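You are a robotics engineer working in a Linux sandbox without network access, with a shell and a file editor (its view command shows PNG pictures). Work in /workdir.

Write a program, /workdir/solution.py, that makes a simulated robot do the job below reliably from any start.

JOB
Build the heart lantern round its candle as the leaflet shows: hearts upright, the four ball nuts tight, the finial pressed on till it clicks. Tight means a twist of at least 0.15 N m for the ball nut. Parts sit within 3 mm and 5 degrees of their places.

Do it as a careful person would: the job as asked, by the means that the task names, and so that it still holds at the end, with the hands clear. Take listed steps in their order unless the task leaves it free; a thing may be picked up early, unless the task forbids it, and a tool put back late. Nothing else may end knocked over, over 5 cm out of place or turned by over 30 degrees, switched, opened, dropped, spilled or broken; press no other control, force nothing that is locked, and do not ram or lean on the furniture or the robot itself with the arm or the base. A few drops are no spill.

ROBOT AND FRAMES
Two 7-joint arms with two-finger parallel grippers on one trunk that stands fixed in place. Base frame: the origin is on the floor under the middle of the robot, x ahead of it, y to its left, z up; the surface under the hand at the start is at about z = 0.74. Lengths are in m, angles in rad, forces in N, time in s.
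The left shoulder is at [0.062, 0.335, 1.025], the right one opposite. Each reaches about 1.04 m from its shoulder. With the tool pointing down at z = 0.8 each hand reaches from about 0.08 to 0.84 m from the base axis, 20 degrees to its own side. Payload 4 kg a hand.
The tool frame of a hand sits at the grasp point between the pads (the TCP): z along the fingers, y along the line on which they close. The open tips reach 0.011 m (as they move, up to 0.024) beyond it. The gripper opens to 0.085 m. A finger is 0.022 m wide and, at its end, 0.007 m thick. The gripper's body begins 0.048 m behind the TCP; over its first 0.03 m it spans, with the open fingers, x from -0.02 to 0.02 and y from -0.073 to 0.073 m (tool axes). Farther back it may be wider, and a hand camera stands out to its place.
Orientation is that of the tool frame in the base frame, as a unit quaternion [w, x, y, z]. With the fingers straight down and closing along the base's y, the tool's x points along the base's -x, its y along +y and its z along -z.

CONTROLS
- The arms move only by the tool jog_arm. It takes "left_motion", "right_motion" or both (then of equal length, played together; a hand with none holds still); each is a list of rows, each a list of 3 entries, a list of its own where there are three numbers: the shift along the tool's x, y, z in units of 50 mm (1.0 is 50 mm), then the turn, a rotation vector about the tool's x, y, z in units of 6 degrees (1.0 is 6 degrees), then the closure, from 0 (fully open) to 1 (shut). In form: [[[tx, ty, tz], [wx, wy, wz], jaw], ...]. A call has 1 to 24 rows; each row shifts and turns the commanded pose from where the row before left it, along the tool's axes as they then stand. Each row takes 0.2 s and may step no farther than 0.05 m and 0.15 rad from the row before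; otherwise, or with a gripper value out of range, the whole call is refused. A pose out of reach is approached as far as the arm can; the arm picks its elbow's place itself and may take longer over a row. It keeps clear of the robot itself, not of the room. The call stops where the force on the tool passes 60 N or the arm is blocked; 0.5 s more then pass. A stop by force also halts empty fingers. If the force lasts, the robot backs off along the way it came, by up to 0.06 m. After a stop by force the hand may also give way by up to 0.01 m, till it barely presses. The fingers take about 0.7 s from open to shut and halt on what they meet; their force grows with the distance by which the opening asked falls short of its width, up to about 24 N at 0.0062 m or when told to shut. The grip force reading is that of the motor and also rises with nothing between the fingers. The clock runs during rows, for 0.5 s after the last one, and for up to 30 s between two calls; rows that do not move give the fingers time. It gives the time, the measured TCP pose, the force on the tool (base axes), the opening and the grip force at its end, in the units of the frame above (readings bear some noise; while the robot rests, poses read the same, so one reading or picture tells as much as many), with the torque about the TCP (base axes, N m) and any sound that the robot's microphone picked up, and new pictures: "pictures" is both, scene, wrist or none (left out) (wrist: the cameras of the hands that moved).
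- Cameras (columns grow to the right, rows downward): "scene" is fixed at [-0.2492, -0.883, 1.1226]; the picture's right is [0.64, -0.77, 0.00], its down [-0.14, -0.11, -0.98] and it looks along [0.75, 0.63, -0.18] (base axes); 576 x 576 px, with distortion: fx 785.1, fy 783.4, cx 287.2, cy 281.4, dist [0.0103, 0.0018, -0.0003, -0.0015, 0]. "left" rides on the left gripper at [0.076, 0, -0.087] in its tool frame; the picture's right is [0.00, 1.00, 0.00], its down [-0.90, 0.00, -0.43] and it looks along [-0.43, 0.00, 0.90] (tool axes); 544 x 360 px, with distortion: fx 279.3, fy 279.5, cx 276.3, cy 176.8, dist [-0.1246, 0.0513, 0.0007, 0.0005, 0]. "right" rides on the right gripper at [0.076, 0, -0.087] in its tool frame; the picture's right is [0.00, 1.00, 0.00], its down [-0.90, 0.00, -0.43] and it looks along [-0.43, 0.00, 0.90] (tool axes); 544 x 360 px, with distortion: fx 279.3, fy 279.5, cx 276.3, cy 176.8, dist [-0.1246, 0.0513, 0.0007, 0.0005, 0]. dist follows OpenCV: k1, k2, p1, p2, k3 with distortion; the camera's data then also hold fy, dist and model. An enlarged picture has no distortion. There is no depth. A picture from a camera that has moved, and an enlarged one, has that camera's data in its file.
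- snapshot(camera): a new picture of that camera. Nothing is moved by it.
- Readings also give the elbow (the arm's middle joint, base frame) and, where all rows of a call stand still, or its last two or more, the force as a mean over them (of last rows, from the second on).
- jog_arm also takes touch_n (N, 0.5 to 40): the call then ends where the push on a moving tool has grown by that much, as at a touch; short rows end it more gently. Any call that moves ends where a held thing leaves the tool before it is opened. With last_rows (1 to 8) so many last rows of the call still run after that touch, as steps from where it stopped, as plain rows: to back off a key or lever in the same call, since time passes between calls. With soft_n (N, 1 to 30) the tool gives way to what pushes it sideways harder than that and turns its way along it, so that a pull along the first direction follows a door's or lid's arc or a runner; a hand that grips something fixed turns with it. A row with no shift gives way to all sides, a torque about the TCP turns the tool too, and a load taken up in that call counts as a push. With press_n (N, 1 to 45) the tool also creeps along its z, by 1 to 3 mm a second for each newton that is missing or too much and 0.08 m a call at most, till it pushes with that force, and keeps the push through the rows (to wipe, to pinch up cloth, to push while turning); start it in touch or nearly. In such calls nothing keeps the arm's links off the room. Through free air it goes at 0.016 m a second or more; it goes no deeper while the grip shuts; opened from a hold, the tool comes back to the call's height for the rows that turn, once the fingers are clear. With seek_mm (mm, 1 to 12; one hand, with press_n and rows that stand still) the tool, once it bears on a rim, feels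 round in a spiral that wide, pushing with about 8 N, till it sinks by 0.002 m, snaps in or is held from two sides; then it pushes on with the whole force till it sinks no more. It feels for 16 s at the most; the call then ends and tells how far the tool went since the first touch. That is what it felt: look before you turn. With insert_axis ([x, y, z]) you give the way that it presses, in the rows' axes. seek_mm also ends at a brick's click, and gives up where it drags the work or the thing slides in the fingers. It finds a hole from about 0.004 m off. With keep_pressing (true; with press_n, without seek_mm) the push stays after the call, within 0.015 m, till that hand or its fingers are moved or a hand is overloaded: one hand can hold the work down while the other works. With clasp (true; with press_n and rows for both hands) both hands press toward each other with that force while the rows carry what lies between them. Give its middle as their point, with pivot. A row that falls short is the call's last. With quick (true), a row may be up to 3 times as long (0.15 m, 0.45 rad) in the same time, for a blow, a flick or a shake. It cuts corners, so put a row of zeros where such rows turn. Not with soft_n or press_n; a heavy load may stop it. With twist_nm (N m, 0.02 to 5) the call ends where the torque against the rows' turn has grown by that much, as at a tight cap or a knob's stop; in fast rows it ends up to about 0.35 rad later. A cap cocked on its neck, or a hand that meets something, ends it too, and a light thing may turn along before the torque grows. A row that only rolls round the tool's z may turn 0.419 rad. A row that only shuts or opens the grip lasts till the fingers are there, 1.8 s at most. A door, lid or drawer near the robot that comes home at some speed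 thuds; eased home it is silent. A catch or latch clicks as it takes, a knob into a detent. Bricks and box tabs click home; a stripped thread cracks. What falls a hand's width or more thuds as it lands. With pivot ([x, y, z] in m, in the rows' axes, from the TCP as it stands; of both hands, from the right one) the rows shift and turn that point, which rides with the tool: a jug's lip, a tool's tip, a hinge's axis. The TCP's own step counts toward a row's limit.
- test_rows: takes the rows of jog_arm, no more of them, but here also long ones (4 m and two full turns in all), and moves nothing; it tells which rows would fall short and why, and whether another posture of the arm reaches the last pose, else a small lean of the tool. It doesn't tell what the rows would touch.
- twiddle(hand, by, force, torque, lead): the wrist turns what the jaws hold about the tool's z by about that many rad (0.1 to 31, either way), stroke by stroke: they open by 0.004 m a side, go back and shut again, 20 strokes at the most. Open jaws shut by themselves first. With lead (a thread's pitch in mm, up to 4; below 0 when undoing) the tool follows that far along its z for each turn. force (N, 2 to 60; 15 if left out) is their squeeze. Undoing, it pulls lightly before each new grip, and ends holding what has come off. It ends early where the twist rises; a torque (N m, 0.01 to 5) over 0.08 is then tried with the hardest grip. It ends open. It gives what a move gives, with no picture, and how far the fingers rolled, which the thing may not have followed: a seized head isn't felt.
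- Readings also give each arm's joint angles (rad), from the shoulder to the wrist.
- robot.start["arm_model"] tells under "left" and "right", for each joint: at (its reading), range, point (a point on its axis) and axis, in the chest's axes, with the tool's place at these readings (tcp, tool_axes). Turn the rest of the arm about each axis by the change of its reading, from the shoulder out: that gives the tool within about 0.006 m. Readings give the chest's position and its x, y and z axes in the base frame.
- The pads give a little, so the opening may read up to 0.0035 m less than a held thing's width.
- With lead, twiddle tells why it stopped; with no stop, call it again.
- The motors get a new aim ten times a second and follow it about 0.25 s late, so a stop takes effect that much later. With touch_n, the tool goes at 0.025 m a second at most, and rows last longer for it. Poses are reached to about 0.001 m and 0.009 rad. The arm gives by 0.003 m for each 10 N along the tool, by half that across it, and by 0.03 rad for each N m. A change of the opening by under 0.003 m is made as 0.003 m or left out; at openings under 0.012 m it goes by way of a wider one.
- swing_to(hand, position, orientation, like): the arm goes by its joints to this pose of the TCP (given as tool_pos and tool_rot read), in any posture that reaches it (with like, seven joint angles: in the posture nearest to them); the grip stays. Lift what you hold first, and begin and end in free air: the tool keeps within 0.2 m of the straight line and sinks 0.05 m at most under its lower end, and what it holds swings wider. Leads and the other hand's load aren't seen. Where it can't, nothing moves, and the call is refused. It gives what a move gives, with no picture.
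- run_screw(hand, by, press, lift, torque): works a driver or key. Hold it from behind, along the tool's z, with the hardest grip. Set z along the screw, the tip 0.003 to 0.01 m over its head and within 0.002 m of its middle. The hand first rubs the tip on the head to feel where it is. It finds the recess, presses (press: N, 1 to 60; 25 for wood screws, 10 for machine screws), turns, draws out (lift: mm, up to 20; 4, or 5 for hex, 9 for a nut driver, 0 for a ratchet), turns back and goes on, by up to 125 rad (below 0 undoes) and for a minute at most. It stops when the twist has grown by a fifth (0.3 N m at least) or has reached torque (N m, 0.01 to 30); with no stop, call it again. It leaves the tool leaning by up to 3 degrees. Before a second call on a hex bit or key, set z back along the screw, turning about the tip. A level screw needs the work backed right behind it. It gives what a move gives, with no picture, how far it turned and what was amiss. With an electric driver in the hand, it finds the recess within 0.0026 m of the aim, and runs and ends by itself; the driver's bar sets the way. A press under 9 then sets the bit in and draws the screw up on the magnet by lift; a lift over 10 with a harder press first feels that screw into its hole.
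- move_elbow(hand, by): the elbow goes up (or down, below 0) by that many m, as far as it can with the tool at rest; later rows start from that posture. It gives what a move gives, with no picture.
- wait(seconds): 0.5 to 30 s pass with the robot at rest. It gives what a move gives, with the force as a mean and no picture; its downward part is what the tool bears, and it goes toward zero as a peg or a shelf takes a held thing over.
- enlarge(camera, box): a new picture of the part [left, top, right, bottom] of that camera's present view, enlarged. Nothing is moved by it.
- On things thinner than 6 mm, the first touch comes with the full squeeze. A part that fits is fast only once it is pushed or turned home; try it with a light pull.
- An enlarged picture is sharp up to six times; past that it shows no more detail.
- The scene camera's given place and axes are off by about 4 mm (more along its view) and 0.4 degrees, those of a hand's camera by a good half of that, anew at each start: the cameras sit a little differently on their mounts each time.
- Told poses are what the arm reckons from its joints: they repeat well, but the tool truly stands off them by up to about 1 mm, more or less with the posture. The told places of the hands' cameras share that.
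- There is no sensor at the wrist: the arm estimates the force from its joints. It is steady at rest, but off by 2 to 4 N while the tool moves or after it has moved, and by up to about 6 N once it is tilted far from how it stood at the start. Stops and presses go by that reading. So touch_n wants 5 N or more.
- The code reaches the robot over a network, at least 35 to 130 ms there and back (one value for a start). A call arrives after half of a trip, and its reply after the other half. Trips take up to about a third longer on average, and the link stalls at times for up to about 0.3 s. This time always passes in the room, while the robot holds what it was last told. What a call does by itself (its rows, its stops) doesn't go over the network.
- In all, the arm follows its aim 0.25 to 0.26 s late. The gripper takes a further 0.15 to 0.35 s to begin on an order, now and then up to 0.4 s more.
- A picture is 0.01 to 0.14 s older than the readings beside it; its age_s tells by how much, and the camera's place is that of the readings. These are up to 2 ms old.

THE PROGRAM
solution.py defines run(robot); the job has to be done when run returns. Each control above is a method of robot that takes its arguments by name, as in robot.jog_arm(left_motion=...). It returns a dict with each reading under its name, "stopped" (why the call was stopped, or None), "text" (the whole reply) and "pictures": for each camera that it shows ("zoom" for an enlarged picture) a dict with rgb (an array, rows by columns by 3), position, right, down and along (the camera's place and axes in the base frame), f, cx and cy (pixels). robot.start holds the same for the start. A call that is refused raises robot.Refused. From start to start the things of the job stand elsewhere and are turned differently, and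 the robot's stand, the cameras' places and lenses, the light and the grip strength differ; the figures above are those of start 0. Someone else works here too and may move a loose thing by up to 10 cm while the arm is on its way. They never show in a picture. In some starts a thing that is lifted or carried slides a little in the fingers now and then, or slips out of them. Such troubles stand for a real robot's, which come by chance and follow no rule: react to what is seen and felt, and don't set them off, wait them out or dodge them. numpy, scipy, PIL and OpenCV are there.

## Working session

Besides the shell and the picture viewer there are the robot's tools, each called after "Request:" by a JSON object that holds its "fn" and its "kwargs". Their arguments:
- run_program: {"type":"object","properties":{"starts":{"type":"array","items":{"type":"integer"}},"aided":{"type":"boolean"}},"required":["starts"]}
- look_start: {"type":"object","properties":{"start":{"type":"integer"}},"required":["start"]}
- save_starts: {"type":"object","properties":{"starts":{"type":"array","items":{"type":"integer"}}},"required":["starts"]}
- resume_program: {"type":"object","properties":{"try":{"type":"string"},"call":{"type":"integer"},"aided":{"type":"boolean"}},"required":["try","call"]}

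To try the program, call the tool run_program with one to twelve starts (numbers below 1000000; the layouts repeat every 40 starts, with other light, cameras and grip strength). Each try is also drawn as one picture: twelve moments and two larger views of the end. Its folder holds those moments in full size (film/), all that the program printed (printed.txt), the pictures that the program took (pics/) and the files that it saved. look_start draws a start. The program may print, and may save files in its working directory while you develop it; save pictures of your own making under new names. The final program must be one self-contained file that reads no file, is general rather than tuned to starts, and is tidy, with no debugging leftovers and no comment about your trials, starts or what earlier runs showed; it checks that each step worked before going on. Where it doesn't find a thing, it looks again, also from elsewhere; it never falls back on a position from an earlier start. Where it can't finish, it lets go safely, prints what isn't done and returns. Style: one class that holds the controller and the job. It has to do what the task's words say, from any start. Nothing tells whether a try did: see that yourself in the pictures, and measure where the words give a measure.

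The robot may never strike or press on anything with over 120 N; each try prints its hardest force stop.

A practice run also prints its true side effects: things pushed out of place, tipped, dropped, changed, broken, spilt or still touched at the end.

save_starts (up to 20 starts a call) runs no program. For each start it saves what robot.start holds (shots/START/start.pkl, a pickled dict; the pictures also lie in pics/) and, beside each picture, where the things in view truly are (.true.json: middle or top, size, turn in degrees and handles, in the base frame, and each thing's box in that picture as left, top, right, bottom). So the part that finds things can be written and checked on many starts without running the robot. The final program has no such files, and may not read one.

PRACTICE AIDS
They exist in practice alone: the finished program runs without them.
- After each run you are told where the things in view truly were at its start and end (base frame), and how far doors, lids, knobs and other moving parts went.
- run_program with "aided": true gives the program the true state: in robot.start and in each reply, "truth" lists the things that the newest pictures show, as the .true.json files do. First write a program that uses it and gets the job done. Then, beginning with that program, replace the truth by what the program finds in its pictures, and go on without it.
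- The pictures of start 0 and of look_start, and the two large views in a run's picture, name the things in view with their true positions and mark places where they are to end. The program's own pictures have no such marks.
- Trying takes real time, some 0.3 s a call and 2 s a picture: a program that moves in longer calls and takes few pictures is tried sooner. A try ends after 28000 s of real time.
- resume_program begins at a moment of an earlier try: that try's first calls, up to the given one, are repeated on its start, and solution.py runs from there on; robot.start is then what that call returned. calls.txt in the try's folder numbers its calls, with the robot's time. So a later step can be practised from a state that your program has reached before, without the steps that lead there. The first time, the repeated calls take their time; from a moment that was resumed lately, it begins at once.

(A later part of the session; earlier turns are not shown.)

View /workdir/v/a.png

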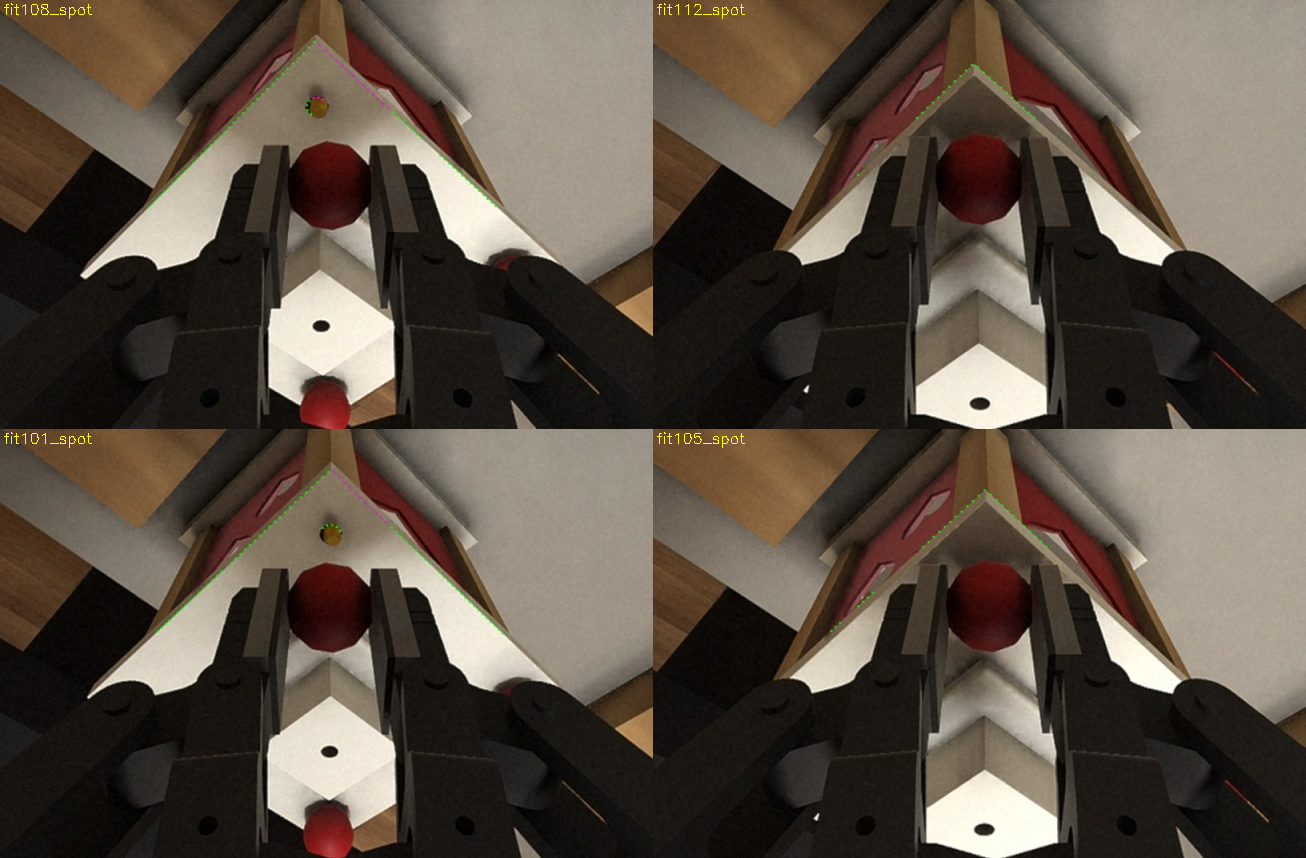

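```bash
cd /workdir && wc -l src/*.py && cat src/80_top.py src/90_run.py
```

```text
   232 src/10_head.py
   165 src/20_kit.py
   232 src/30_motion.py
   241 src/40_vision.py
   256 src/50_find.py
   207 src/60_handle.py
   205 src/70_job.py
   143 src/75_panel.py
   186 src/80_top.py
    69 src/90_run.py
  1936 total

    # ------------------------------------------------------------ the nuts

    def round_views(self, nut):
        """Three tool poses round a nut from which the left hand sees it."""
        place = nut.pose[:3, 3] + 0.07 * UP
        way = place - self.shoulder["left"]
        return [downward(place, np.arctan2(way[1], way[0]) + np.pi + swing) for swing in (-2.1, 0, 2.1)]

    def find_hole(self, views, middle):
        """The direction in which a nut's hole faces, or None if none of the pictures shows it."""
        ways, sums, counts = ball(1000, 1500), 0, 0
        rings = np.array([[(disc(radius, 9, count=8)) @ align(UP, way).T for radius in (1.6, 5.2)] for way in ways])
        for view in views:
            sight = view.eye[:3, 3] - middle
            facing = ways @ sight > 0.3 * np.linalg.norm(sight)
            pixels = self.project(view, middle + rings)
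            red = map_coordinates(self.layers(view, "any")[0], pixels.T[::-1], order=1, mode="nearest").T
            sums += facing * (1 - red[:, 0].mean(1) / np.maximum(np.quantile(red[:, 1], 0.2, axis=1), 1))
            counts += facing
        darkness = sums / np.maximum(counts, 1) + 0.03 * counts
        return ways[darkness.argmax()] if darkness.max() > 0.42 else None

    def examine(self, nut):
        """Looks at a nut from three sides and notes how it lies."""
        poses = self.round_views(nut)
        if not all(self.reaches("left", pose) for pose in poses) or self.clearance(poses, self.body(0.04), [nut]) < 0.02:
            self.put_aside(nut)
        self.use("left")
        self.jaw["left"], views = 1 - 0.04 / OPENING, []
        for pose in self.round_views(nut):
            self.approach("left", pose)
            if not views:
                self.spot("left", nut, 0.028)
            views.append(self.look_at("left", apply(nut.pose, ball(16, 30))))
        pose, share = self.fit(views, OUTLINES["nut"], frame(nut.pose[:3, 3]), (3, 3, 3, 0, 0, 0), reach=0.005,
                               covers=self.obstacles([nut]))
        if share < 0.65:
            nut.lost = True
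            raise Trouble("a nut isn't where it was")
        hole = self.find_hole(views, pose[:3, 3])
        lie = STANCES["nut"] if hole is None else frame(yaw=np.arctan2(hole[1], hole[0])) @ tipped(np.arccos(-hole[2]))
        nut.pose = frame([*pose[:2, 3], self.surface(pose[:3, 3])]) @ lie

    def stand_up(self, nut):
        """Brings a nut to stand on its flat. It falls onto it from under 35 degrees, and else rolls hole up."""
        for _ in range(10):
            self.examine(nut)
            tilt = tilt_of(nut.pose)
            if tilt < DEG:
                return
            step = min(tilt, 102 * DEG) if tilt < 133 * DEG else tilt - 112 * DEG
            hold = (frame(rotation=turn([0, tilt, 0])) @ downward([0, 0, 0], np.pi, -0.56 * step)
                    @ frame([0.0009 * step, 0, 0.0037 - tip_reach(0.024)]))
            self.turn_over(nut, tipped(tilt), raised(tipped(tilt - step), 0.002), [hold])
        raise Stuck("a nut couldn't be stood on its flat")

    def twist(self, hand, by, torque):
        """Turns the nut between the fingers; gives how far, and whether the twist rose to the torque."""
        reply = self.call("twiddle", hand=hand, by=by, force=15, torque=torque, lead=1.0)
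        self.aim[hand], self.jaw[hand] = self.tool(hand), 1 - self.width(hand) / OPENING
        return reply.get("fingers rolled", 0), "rose to the torque" in (reply["stopped"] or "")

    def find_stud(self, hand, seat):
        """Where the nut's middle has to go, from a close picture of its stud."""
        pose = raised(self.one("base").pose @ seat, -0.009)
        view = self.look_at(hand, apply(pose, OUTLINES["stud"][0][0][0]))
        pose, share = self.fit([view], OUTLINES["stud"], pose, (2, 2, 0, 0, 0, 0), reach=0.003)
        if share < 0.45:
            raise Trouble("a stud isn't where it should be")
        return apply(pose, 0.009 * UP)

    def set_on_stud(self, hand, seat):
        """Sets the held nut on the end of its stud; gives the nut's pose once it is run down."""
        base, nut = self.one("base"), self.held[hand]
        goal = min((base.pose @ seat @ frame(yaw=yaw) for yaw in ALL_ROUND),
                   key=lambda goal: abs(self.posture(hand, goal @ inverse(nut.grip))[6] + 1.2))
        for _ in range(4):
            self.carry(hand, raised(goal, 0.033))
            self.spot(hand, self.landmark())
            goal[:3, 3] = self.find_stud(hand, seat)
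            stud = inverse(base.pose) @ goal
            home = self.steer(hand, goal, self.line_up(hand, goal, 0.033), (0.018, 0.013, 0.01), 0.0005)
            self.feel(hand, raised(home, -0.003), 5)
            self.spot(hand, self.landmark())
            pose = self.inspect(hand)
            if apart(pose, base.pose @ stud) < 0.0018 and 0.002 < (pose - goal)[2, 3] < 0.009:
                return frame([*pose[:2, 3], goal[2, 3]])
            self.move(hand, raised(home, 0.02), step=0.005)
        raise Trouble("a nut couldn't be set on its stud")

    def run_down(self, hand, nut, goal):
        """Turns a nut till it bears on the roof; the hand is set on it afresh between the spells of turning."""
        turned = 0
        for by in (6, 13, 13, 8, 4, 4, 4, 4):
            rolled, rose = self.twist(hand, by, 0.06)
            turned, self.held[hand] = turned + rolled, None
            if rose and turned > 25:
                return self.release(hand, 0.04)
            rest = max(0.0058 - turned * MM / (2 * np.pi), 0)
            if self.width(hand) < 0.02:
                self.release(hand, 0.04)
                nut.pose = raised(goal, rest)
                self.spot(hand, nut, 0.004)
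            hold = pinch(0.009, 0.024, yaw_of(self.tool(hand)) + np.pi, 0)
            self.move(hand, raised(goal @ hold, rest / 2), step=0.006)
        self.release(hand, 0.04)
        raise Stuck("a nut didn't run down its stud")

    def fit_nut(self, corner):
        base, hand = self.one("base"), "left"
        nut = min((nut for nut in self.all("nut") if not nut.built), key=lambda nut: apart(nut.pose, base.pose))
        self.stand_up(nut)
        seat = frame([*np.array(CORNERS[corner]) * MM, 0.165])
        self.take(hand, nut, [base.pose @ seat @ frame(yaw=yaw) for yaw in ALL_ROUND],
                  [pinch(0.009, 0.024, yaw, 0) for yaw in ALL_ROUND])
        self.run_down(hand, nut, self.set_on_stud(hand, seat))
        self.build_in(nut, seat)

    def tighten(self, corner):
        """Tightens a nut while the other hand holds the lantern by the opposite one."""
        nut, opposite = self.seated("nut", corner), self.seated("nut", corner - 2)
        hand = "left" if nut.pose[1, 3] > opposite.pose[1, 3] else "right"
        helper, outward = OTHER[hand], np.pi / 2 if hand == "left" else -np.pi / 2
        self.use(helper)
        self.grasp(helper, opposite, [opposite.pose], [pinch(0.009, 0.024, outward + swing, 25 * DEG)
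                                                       for swing in (0, -0.3, 0.3)])
        self.grasp(hand, nut, [nut.pose], [pinch(0.009, 0.024, yaw, 0) for yaw in ALL_ROUND])
        tight = any(self.twist(hand, 1.5, torque)[1] for torque in (0.22, 0.22, 0.19, 0.17))
        self.release(hand)
        self.release(helper)
        if not tight:
            raise Trouble("a nut didn't come tight")

    # ------------------------------------------------------------ the finial

    def meeting(self, thing, holds):
        """A pose for a thing, low over the table, at which both hands have reach and room for their holds."""
        across = holds[1][:3, 2] - holds[0][:3, 2]
        level, options = align(across, [0, 1, 0]), []
        for y, z, roll, pitch in product(span(0.24, 0.06), (0.84, 0.88, 0.93, 1.0, 1.06), (-0.17, 0, 0.17), ALL_ROUND):
            pose = frame(rotation=turn([roll, 0, 0]) @ turn([0, pitch, 0]) @ level)
            pose[:3, 3] = [max(self.front + 0.13, 0.52), y, z] - apply(pose, holds[1][:3, 3])
            tools = [pose @ hold for hold in holds]
            if max(tool[2, 2] for tool in tools) < 0.1 and all(map(self.reaches, HANDS, tools)):
                options.append((2 * z + 0.2 * abs(roll) + sum(tool[2, 2] for tool in tools) / 4
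                                + sum(map(self.strain, HANDS, tools)), pose))
        for _, pose in sorted(options, key=lambda option: option[0]):
            if (self.clearance([pose], skin(thing.kind), [thing]) > 0.02
                    and not any(self.cramp(thing, pose, hold) for hold in holds)):
                return pose
        raise Stuck(f"there is no room to hand over the {thing.kind}")

    def hand_over(self, finial):
        """The left hand takes the finial by its lobes and offers its faces to the right hand."""
        giver = frame(rotation=STANCES["finial"][:3, :3].T) @ pinch(0.007, 0.035, -np.pi / 2, 0)
        taker = downward([0, 0, 0.006], np.pi)
        place = self.meeting(finial, (giver, taker))
        self.stage(finial, STANCES["finial"], [giver])
        self.take("left", finial, [place], [giver])
        self.carry("left", place)
        pose = self.inspect("left") @ frame([0, 0.001, 0]) @ taker
        self.jaw["right"] = 1 - 0.028 / OPENING
        self.travel("right", pose @ frame(-0.04 * UP))
        if self.feel("right", pose) > 0.003 or abs(self.set_jaw("right", 0) - 0.013) > 0.003:
            self.release("right", 0.028)
            raise Trouble("the finial couldn't be handed over")
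        grip = inverse(self.tool("right")) @ self.tool("left") @ finial.grip
        self.release("left")
        finial.grip, self.held["right"] = frame(grip[:3, 3] * [1, 0, 1], taker[:3, :3].T), finial

    def fit_finial(self):
        """Sets the finial in the roof, its heart along the red panels, and presses till it clicks."""
        base, finial, hand = self.one("base"), self.one("finial"), "right"
        if self.held[hand] is not finial:
            self.hand_over(finial)
        self.use(hand)
        seat = min((frame([0, 0, 0.211], yaw=yaw) for yaw in QUARTERS[1::2]),
                   key=lambda seat: self.strain(hand, base.pose @ seat @ inverse(finial.grip)))
        self.insert(hand, seat, 0.01, 6)
        clicked = any(self.follow(hand, [self.aim[hand]], rest=9, press_n=force).get("heard")
                      for force in (18, 26, 32, 38, 45, 45))
        self.move(hand, raised(self.aim[hand], 0.002))
        self.release(hand, 0.03)
        if not clicked:
            raise Stuck("the finial didn't click")

    # ------------------------------------------------------------ the whole job

    def steps(self):
        """The leaflet's steps that are still to do, in their order: name, method and arguments."""
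        steps = [("finding the parts", self.survey), ("the base", self.place_base), ("the cup", self.fit_cup),
                 ("the candle", self.fit_candle),
                 *((f"post {k + 1}", self.fit_post, k) for k in range(4)),
                 *((f"red panel {k + 1}", self.fit_panel, "red", 2 * k + 1) for k in range(2)),
                 *((f"pink panel {k + 1}", self.fit_panel, "pink", 2 * k) for k in range(2)),
                 ("the roof", self.fit_roof),
                 *((f"nut {k + 1}", self.fit_nut, k) for k in range(4)),
                 *((f"tightening nut {k + 1}", self.tighten, k) for k in range(4)),
                 ("the finial", self.fit_finial)]
        return [step for step in steps if step[0] not in self.done]

    def advance(self):
        self.step, method, *arguments = self.steps()[0]
        if not any(thing.built == self.step for thing in self.things):
            method(*arguments)
        self.done.append(self.step)

    def regroup(self):
        """After trouble: lets go of what is built in, puts small things back and finds what was lost."""
        for hand, thing in self.held.items():
            if thing and (thing.built or thing.kind == "base"):
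                self.release(hand)
            elif thing and (thing.kind in ("cup", "candle", "nut") or (hand, thing.kind) == ("left", "finial")
                            or thing.kind == "post" and fallen("post", thing.pose)):
                self.set_down(hand, thing.pose)
        for thing in self.things:
            if thing.lost:
                self.recover(thing)

    def attempt(self, action):
        """Does something, afresh after each trouble; gives the last trouble if it can't be done."""
        for count in range(6):
            try:
                if count:
                    self.regroup()
                return action()
            except Stuck as error:
                return error
            except (Trouble, self.robot.Refused) as error:
                trouble = error
        return trouble

    def withdraw(self):
        """Puts down what the hands still hold and takes them clear."""
        for hand, thing in self.held.items():
            if thing and not thing.built:
                self.set_down(hand, thing.pose)
            elif thing:
                self.release(hand)
        for hand in HANDS:
            self.park(hand)

    def build(self):
        while self.steps():
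            if trouble := self.attempt(self.advance):
                print(f"Stopped because {trouble}. Not done: {', '.join(name for name, *_ in self.steps())}.")
                break
        else:
            print("The lantern is built.")
        self.attempt(self.withdraw)


def run(robot):
    LanternBuilder(robot).build()
```

```bash
cd /workdir && cat src/10_head.py src/20_kit.py
```

```text
"""Builds the heart lantern round its candle, step by step as the leaflet shows."""

from itertools import product
from types import SimpleNamespace

import cv2
import numpy as np
from scipy.ndimage import distance_transform_edt, grey_erosion, map_coordinates
from scipy.optimize import differential_evolution, least_squares
from scipy.spatial.transform import Rotation

MM = 0.001
DEG = np.pi / 180
UP = np.array([0.0, 0.0, 1.0])
TABLE = 0.74
HANDS = ("left", "right")
OTHER = {"left": "right", "right": "left"}
ALL_ROUND = np.arange(24) * np.pi / 12
QUARTERS = np.arange(4) * np.pi / 2


# ---------------------------------------------------------------- geometry

def turn(vector):
    return cv2.Rodrigues(np.array(vector, float))[0]


def turn_of(matrix):
    return Rotation.from_matrix(matrix[:3, :3]).as_rotvec()


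def frame(place=(0, 0, 0), rotation=None, yaw=0.0):
    pose = np.eye(4)
    pose[:3, :3] = turn(yaw * UP) if rotation is None else rotation
    pose[:3, 3] = place
    return pose


def inverse(pose):
    return frame(-pose[:3, :3].T @ pose[:3, 3], pose[:3, :3].T)


def apply(pose, points):
    return np.asarray(points) @ pose[:3, :3].T + pose[:3, 3]


def raised(pose, height):
    return frame(height * UP) @ pose


def backed(pose, way):
    """A tool pose drawn back along the fingers."""
    return pose @ frame(-way * UP)


def yaw_of(pose):
    return np.arctan2(pose[1, 0], pose[0, 0])


def tilt_of(pose):
    return np.arccos(np.clip(pose[2, 2], -1, 1))


def wrap(angle, period=2 * np.pi):
    return (angle + period / 2) % period - period / 2


def apart(a, b):
    """Level distance between two poses."""
    return np.linalg.norm(a[:2, 3] - b[:2, 3])


def gap(a, b):
    """The distance and the angle between two poses."""
    return np.linalg.norm(a[:3, 3] - b[:3, 3]), np.linalg.norm(turn_of(inverse(a) @ b))


def blend(a, b, part):
    """The pose that lies part of the way from a to b."""
    change = inverse(a) @ b
    return a @ frame(part * change[:3, 3], turn(part * turn_of(change)))


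def align(a, b):
    """The smallest rotation that turns direction a into direction b."""
    axis = np.cross(a, b)
    size = np.linalg.norm(axis)
    return turn(axis / max(size, 1e-12) * np.arctan2(size, np.dot(a, b)))


def downward(place, yaw=0.0, pitch=0.0):
    """A tool pose with the fingers down; a positive pitch lowers the camera's side."""
    return frame(place, turn(yaw * UP) @ turn([0, np.pi - pitch, 0]))


def disc(radius, z=0.0, x=0.0, y=0.0, count=48):
    angle = np.arange(count) * 2 * np.pi / count
    return np.column_stack([x + radius * np.cos(angle), y + radius * np.sin(angle),
                            np.full(count, z)]) * MM


def drum(radius, height):
    """A cylinder with chamfered rims."""
    return np.vstack([disc(radius - 1), disc(radius, 1), disc(radius, height - 1), disc(radius - 1, height)])


def corners(xs, ys, zs):
    return lattice(xs, ys, zs) * MM


def square(half, z=0.0, x=0.0, y=0.0):
    return corners((x - half, x + half), (y - half, y + half), (z,))


def ball(radius, count=500):
    z = (2 * np.arange(count) + 1) / count - 1
    angle, ring = np.arange(count) * np.pi * (3 - 5 ** 0.5), np.sqrt(1 - z * z)
    return np.column_stack([ring * np.cos(angle), ring * np.sin(angle), z]) * radius * MM


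def block(xs, ys, zs, rounding=0.0):
    """A solid between these bounds (mm), its upright edges rounded: (middle, half size, rounding)."""
    low, high = np.sort([xs, ys, zs], axis=1).T * MM
    return (low + high) / 2, (high - low) / 2, rounding * MM


def pillar(half, zs, rounded=False):
    return block((-half, half), (-half, half), zs, half if rounded else 0.0)


def filling(solid, spacing=0.009):
    """Points all over a solid's surface."""
    middle, half, rounding = solid
    points = lattice(*[np.linspace(-h, h, int(2 * h / spacing) + 2) for h in half])
    points = points[(abs(points) > half - 1e-9).any(1)]
    if rounding:
        points[:, :2] *= rounding / np.maximum(np.hypot(*points[:, :2].T), rounding)[:, None]
    return points + middle


def distance(points, pose, solid):
    """Signed distance of points from a solid that stands at pose."""
    middle, half, rounding = solid
    out = abs(apply(inverse(pose), points) - middle) - half
    flat = out[..., :2] + rounding
    side = np.linalg.norm(np.maximum(flat, 0), axis=-1) + np.minimum(flat.max(-1), 0) - rounding
    return (np.hypot(np.maximum(side, 0), np.maximum(out[..., 2], 0))
            + np.minimum(np.maximum(side, out[..., 2]), 0))


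def shadowed(eye, points, pose, solid, margin):
    """Which points a solid hides from the eye."""
    middle, half, _ = solid
    start = apply(inverse(pose), eye) - middle
    ray = apply(inverse(pose), points) - middle - start + 1e-12
    a, b = (-half - margin - start) / ray, (half + margin - start) / ray
    enter, leave = np.minimum(a, b).max(-1), np.maximum(a, b).min(-1)
    return (enter < leave) & (leave > 0) & (enter < 1 - 3 * margin / np.linalg.norm(ray, axis=-1))


def span(reach, step):
    """Steps from -reach to reach."""
    return np.arange(-round(reach / step), round(reach / step) + 1) * step


def lattice(*axes):
    """All points with their coordinates from these ranges."""
    return np.stack(np.meshgrid(*axes, indexing="ij"), -1).reshape(-1, len(axes))


def steepest(layers):
    """The gradient, as a complex number, of whichever layer changes the most at each place."""
    slopes = np.array([np.gradient(layer, axis=0) + 1j * np.gradient(layer, axis=1) for layer in layers])
    return np.take_along_axis(slopes, abs(slopes).argmax(0)[None], 0)[0]


def trace(clouds, flats, spacing):
    """Points and short tangents along the joint outline of convex clouds; flats are their images."""
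    rings = [cv2.convexHull(np.float32(flat), returnPoints=False)[:, 0] for flat in flats]
    rings = [np.r_[ring, ring[0]] for ring in rings]
    points, tangents = [], []
    for cloud, flat, ring in zip(clouds, flats, rings):
        run = np.r_[0, np.cumsum(np.linalg.norm(np.diff(flat[ring], axis=0), axis=1))]
        count = int(np.clip(run[-1] / spacing, 12, 600))
        along = (np.arange(count) + 0.5) / count * run[-1]
        here, ahead, behind = (
            np.column_stack([np.interp((along + offset) % run[-1], run, values)
                             for values in np.hstack([cloud, flat])[ring].T]) for offset in (0, 0.3, -0.3))
        free = np.ones(count, bool)
        for other, hull in zip(flats, rings):
            if other is not flat:
                side, way = np.diff(other[hull], axis=0), here[:, None, 3:] - other[hull[:-1]]
                free &= (side[:, 0] * way[..., 1] < side[:, 1] * way[..., 0]).any(1)
        points.append(here[free, :3])
        tangents.append((ahead - behind)[free, :3])
    return np.vstack(points), np.vstack(tangents)


# ---------------------------------------------------------------- the gripper

OPENING = 0.0853
CAMERA = frame([0.0757, 0, -0.0866], turn([0, -25.5 * DEG, 0]) @ turn(90 * DEG * UP))


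def tip_reach(width):
    """How far the fingertips reach beyond the TCP at this opening."""
    return np.sqrt(0.0575 ** 2 - (width / 2 - 0.0057) ** 2) - 0.033


def hand_solids(width):
    """The fingers, palm, cameras and wrist, in the tool frame."""
    pad, tip = width / 2 / MM, tip_reach(width) / MM
    knuckle = 64 + 10 * width / OPENING
    solids = [block((-21, 21), (-43, 43), (-103, -48)), pillar(39, (-220, -103), True),
              block((-56, -32), (-18, 18), (-121, -82)), block((30, 100), (-14, 14), (-125, -86)),
              block((30, 82), (-47, 47), (-173, -148)), pillar(47, (-350, -220), True)]
    for side in (-1, 1):
        for half, inner, outer, zs in ((11, pad, pad + 7.5, (tip - 38, tip)),
                                       (11, pad + 7, pad + 14, (tip - 38, tip - 6)),
                                       (20, max(pad - 4, 1), pad + 14, (tip - 68, tip - 38)),
                                       (14, pad, min(pad + 36, knuckle), (tip - 62, tip - 38)),
                                       (14, 35, knuckle, (-98, tip - 62))):
            solids.append(block((-half, half), (side * inner, side * outer), zs))
    return solids


def pinch(height, width, yaw, pitch):
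    """The tool pose, from a round thing's middle, that takes it there with the fingertips clear of the ground."""
    room, slope = height - 1.5 * MM, abs(np.sin(pitch))
    inset = min(0.011, 0.4 * room / max(slope, 0.01))
    depth = min((room - inset * slope) / np.cos(pitch), 0.0055)
    return downward([0, 0, 0], yaw, pitch) @ frame([np.sign(pitch) * (inset - 0.011), 0, depth - tip_reach(width)])

# ---------------------------------------------------------------- the kit (mm)
# A part's origin is the middle of its foot; a nut's is the middle of its ball, and the
# finial's lies between its lobes. A post's grooves face its +x and +y, a panel's front its -y.

CORNERS = [(-55, -55), (55, -55), (55, 55), (-55, 55)]
PANELS = ("red panel", "pink panel")
PANEL = [block((-50.5, 50.5), (-2, 2), (0, 128))]
SOLIDS = {
    "leaflet": [block((-3, 40), (-215, 215), (0, 303))],
    "post rack": [block((-140, 140), (-115, 115), (0, 15))],
    "panel rack": [block((-150, 150), (-125, 125), (0, 30))],
    "base": [pillar(72, (0, 18))],
    "cup": [pillar(27, (0, 29), True)],
    "candle": [pillar(20, (0, 70), True), pillar(5, (70, 89), True)],
    "post": [pillar(5, (0, 12)), pillar(9, (12, 141)), pillar(3, (141, 156), True)],
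    "red panel": PANEL,
    "pink panel": PANEL,
    "roof": [pillar(72, (0, 8)), pillar(34, (8, 14)), pillar(20, (14, 34))],
    "nut": [pillar(12, (-9, 12), True)],
    "finial": [block((-18, 18), (-7, 7), (-20, 8)), pillar(8, (-30, -20), True),
               pillar(3, (-39, -30), True)],
}

# Outlines to be found in pictures: (clouds of points whose convex hulls make up the shape, colour,
# +1 where the inside has more of that colour, -1 where it has less, 0 where either may be).
LOBE = np.vstack([ball(1) * [8.7, 7, 11.6] @ turn([0, -25.5 * DEG, 0]) + [0.0082, 0, -0.0033], -0.0244 * UP])
LOBES = [LOBE, LOBE * [-1, 1, 1]]
LEAN = turn([0, 31 * DEG, 0])
COLLAR = np.vstack([disc(8, -30), disc(8, -27), disc(4, -24)])
POST_TOP = [corners(xs, ys, (141,)) for xs, ys in (((-9, 9), (-9, -2.6)), ((-9, -2.6), (-8.9, 9)),
                                                   ((-3, 4), (-3, 4)), ((2.6, 9), (2.6, 9)))]
PANEL_OUTLINE = ([([corners((-50.5, 50.5), (-2, 2), (6, 128))], "red", 1)]
                 + [([corners((x,), (-2, 2), (6, 128))], "red", 0) for x in (-50.5, 50.5)])
PANEL_ENDS = {side: [([corners((side * 50.5, side * 20), (-2, 2), (6, 128))], "red", 1),
                     ([corners((side * 50.5,), (-1.2, 1.2), (6,))], "red", 0),
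                     ([corners((side * 50.5,), (-1.2, 1.2), (128,))], "any", 0)] for side in (-1, 1)}
OUTLINES = {
    "table": [([corners((0, 40), (-300, 300), (0,))], "white", 1)],
    "leaflet": [([corners((0, 60), (-210, 210), (0,)) @ LEAN], "white", 1)],
    "post rack": [([corners((-140, 140), (-115, 115), (15,))], "warm", 1)],
    "panel rack": [([corners((-150, 150), (-125, 125), (30,))], "warm", 1)],
    "base": [([square(72, 18)], "white", 1), ([disc(27.6, 18)], "white", -1)]
    + [([square(5.3, 18, x, y)], "white", -1) for x, y in CORNERS],
    "roof": [([square(72, 8)], "white", 1)] + [([disc(3.6, 8, x, y)], "white", -1) for x, y in CORNERS],
    "cup": [([disc(26, 29)], "any", 0), ([disc(22, 29)], "any", 0), ([drum(27, 29)], "any", 0)],
    "candle": [([disc(19, 70)], "any", 0), ([drum(20, 70)], "any", 0)],
    "post": [(POST_TOP, "any", 0), ([corners((-9, 9), (-9, 9), (12, 141))], "any", 0)],
    "red panel": PANEL_OUTLINE,
    "pink panel": PANEL_OUTLINE,
    "stud": [([np.vstack([disc(3), disc(3, 5.5), disc(2, 7)])], "warm", 1)],
    "nut": [([ball(11.7)], "red", 1)],
    "finial": [(LOBES + [COLLAR, np.vstack([disc(4, -24), disc(4, -14)])], "red", 1)],
}

# Things that may fall over: how high their middle then lies, how far it is from their foot, and their outlines.
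LYING = {"post": (9, 76.5), "candle": (20, 35), "red panel": (2, 64), "pink panel": (2, 64)}
FALLEN = {
    "post": [([corners((-9, 9), (-9, 9), (12, 141)), corners((-5, 5), (-5, 5), (0, 13)),
               np.vstack([disc(3, 140), disc(3, 156)])], "any", 0)],
    "candle": [([drum(20, 70), np.vstack([disc(2, 69), disc(4.5, 77), disc(1, 89)])], "any", 0)],
    **dict.fromkeys(PANELS, [([corners((-50.5, 50.5), (-2, 2), (0, 128))], "red", 1)]),
}

# Points near a panel's rim at which the fingertips may take it, and how wide they come.
RIM = [(x, z) for x in np.linspace(-32, 32, 5) for z in np.linspace(18, 110, 6) if abs(x) == 32 or abs(z - 64) == 46]
RIM_OPENING = 0.034

# Points inside the hearts of the panels.
HEART = np.array([(x, 0, z) for x, z in ((-11, 6), (-7, 8), (-12, 1), (-6, 3), (-6, -4), (0, 0), (0, -5), (0, -10),
                                         (6, -4), (6, 3), (12, 1), (7, 8), (11, 6))]) * MM
HEARTS = {"red panel": 2 * HEART + 0.073 * UP,
          "pink panel": np.vstack([HEART + np.array([x, 0, z]) * MM for x, z in ((-17, 99), (17, 70), (-17, 41))])}

# How things rest on a level surface, the yaws (degrees) to try, and the least match that counts.
STANCES = {"leaflet": frame(rotation=LEAN), "nut": frame([0, 0, 0.009]),
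           "finial": frame([0, 0, 0.007], turn([92.3 * DEG, 0, 0]))}
YAWS = {"leaflet": range(-24, 25, 2), "post rack": range(-30, 31, 2), "panel rack": range(-30, 31, 2),
        "base": range(-45, 45, 3), "roof": range(-45, 45, 3), "finial": range(0, 360, 10)}
MATCH = {"table": 0.15, "leaflet": 0.2, "post rack": 0.45, "panel rack": 0.45, "cup": 0.4}
UPRIGHT_YAWS = {"candle": (0,), "post": range(0, 90, 10), **dict.fromkeys(PANELS, range(0, 180, 3))}
PLAY = {"cup": (3, 3, 0, 0, 0, 0), "candle": (3, 3, 0, 0, 0, 0), "nut": (3, 3, 0, 0, 0, 0),
        "finial": (3, 3, 0, 0, 0, 6), "post": (3, 3, 0, 0, 0, 2), "red panel": (2, 2, 0, 0, 0, 1),
        "pink panel": (2, 2, 0, 0, 0, 1)}
GIRTHS = {"base": 46.7, "cup": 54, "candle": 40, "post": 18, "red panel": 4, "pink panel": 4, "roof": 39, "nut": 24,
          "finial": (35.2, 14, 46.7)}
# How far a thing may swing (degrees), shift and sink in the fingers.
SLIDES = {"nut": (0, 3, 6), "red panel": (13, 1.2, 38), "pink panel": (13, 1.2, 38)}
COLOURS = {"white": [(0, 0.3, 0.7)], "warm": [(1, 0, -1)], "red": [(1, -1.6, 0.6)], "any": np.eye(3)}


def tipped(tilt):
    """The pose of a nut that lies on its side, its hole toward +x."""
    return frame([0, 0, 0.0113], turn([0, -tilt, 0]))


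def middle_of(kind, pose):
    """The frame halfway along the body of a post, the candle or a panel."""
    return pose @ frame(LYING[kind][1] * MM * UP)


def lying(kind, slope=0.0):
    """The pose of a fallen thing with its middle over the origin and its top toward -y."""
    height, middle = np.array(LYING[kind]) * MM
    return frame((height + 0.9 * middle * abs(np.sin(slope))) * UP, turn([np.pi / 2 - slope, 0, 0])) @ frame(-middle * UP)


def across(kind, shift, yaw, lean):
    """A hold across a post or candle that lies, so far from its middle toward its top."""
    radius, middle = np.array(LYING[kind]) * MM
    return frame((middle + shift) * UP, turn([-np.pi / 2, 0, 0])) @ pinch(radius, 2 * radius, yaw, lean)


def rim_hold(x, z, swing, flip, lean=0.0):
    """A hold on a panel with the fingertips at a point (mm) of its face, the hand swung from the top
    toward +x and leant out of the panel's plane."""
    return (frame([x * MM, 0, z * MM], turn([0, swing, 0])) @ frame(0.012 * UP, turn([lean, 0, 0]))
            @ downward((tip_reach(0.004) - 0.012) * UP, flip))


def fallen(kind, pose):
    return kind in FALLEN and tilt_of(pose) > 5 * DEG


def outlines_of(kind, pose):
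    return (FALLEN if fallen(kind, pose) else OUTLINES)[kind]


def play_of(kind, pose):
    """How far (mm, degrees) a resting thing may be from where it seems to be."""
    return np.array(PLAY[kind] if kind in PLAY and not fallen(kind, pose) else (3, 3, 0, 0, 0, 2))


def skin(kind):
    """Points all over a thing."""
    return np.vstack([filling(solid) for solid in SOLIDS[kind]])


def girth(kind, hold):
    """How wide a thing is between the fingers; hold is the tool's pose in its frame."""
    return np.broadcast_to(GIRTHS[kind], 3)[abs(hold[:3, 1]).argmax()] * MM


def opening(kind, hold):
    """How wide the fingers have to be on their way to a hold."""
    aside = abs(hold[1, 3]) if kind in PANELS else 0
    return girth(kind, hold) + max(0.017, 2 * aside + 0.007)


def settled(kind, hold):
    """The hold as it is once a thing with flat faces has come to lie between the pads."""
    if kind not in ("post", "red panel", "pink panel"):
        return hold
    grip = inverse(hold)
    normal = grip[:3, abs(grip[1, :3]).argmax()]
    grip = frame(rotation=align(normal, [0, np.sign(normal[1]), 0])) @ grip
    return inverse(frame([0, -grip[1, 3], 0]) @ grip)


class Trouble(Exception):
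    """A step didn't work out."""


class Stuck(Trouble):
    """A step didn't work out, and another try wouldn't help."""
```

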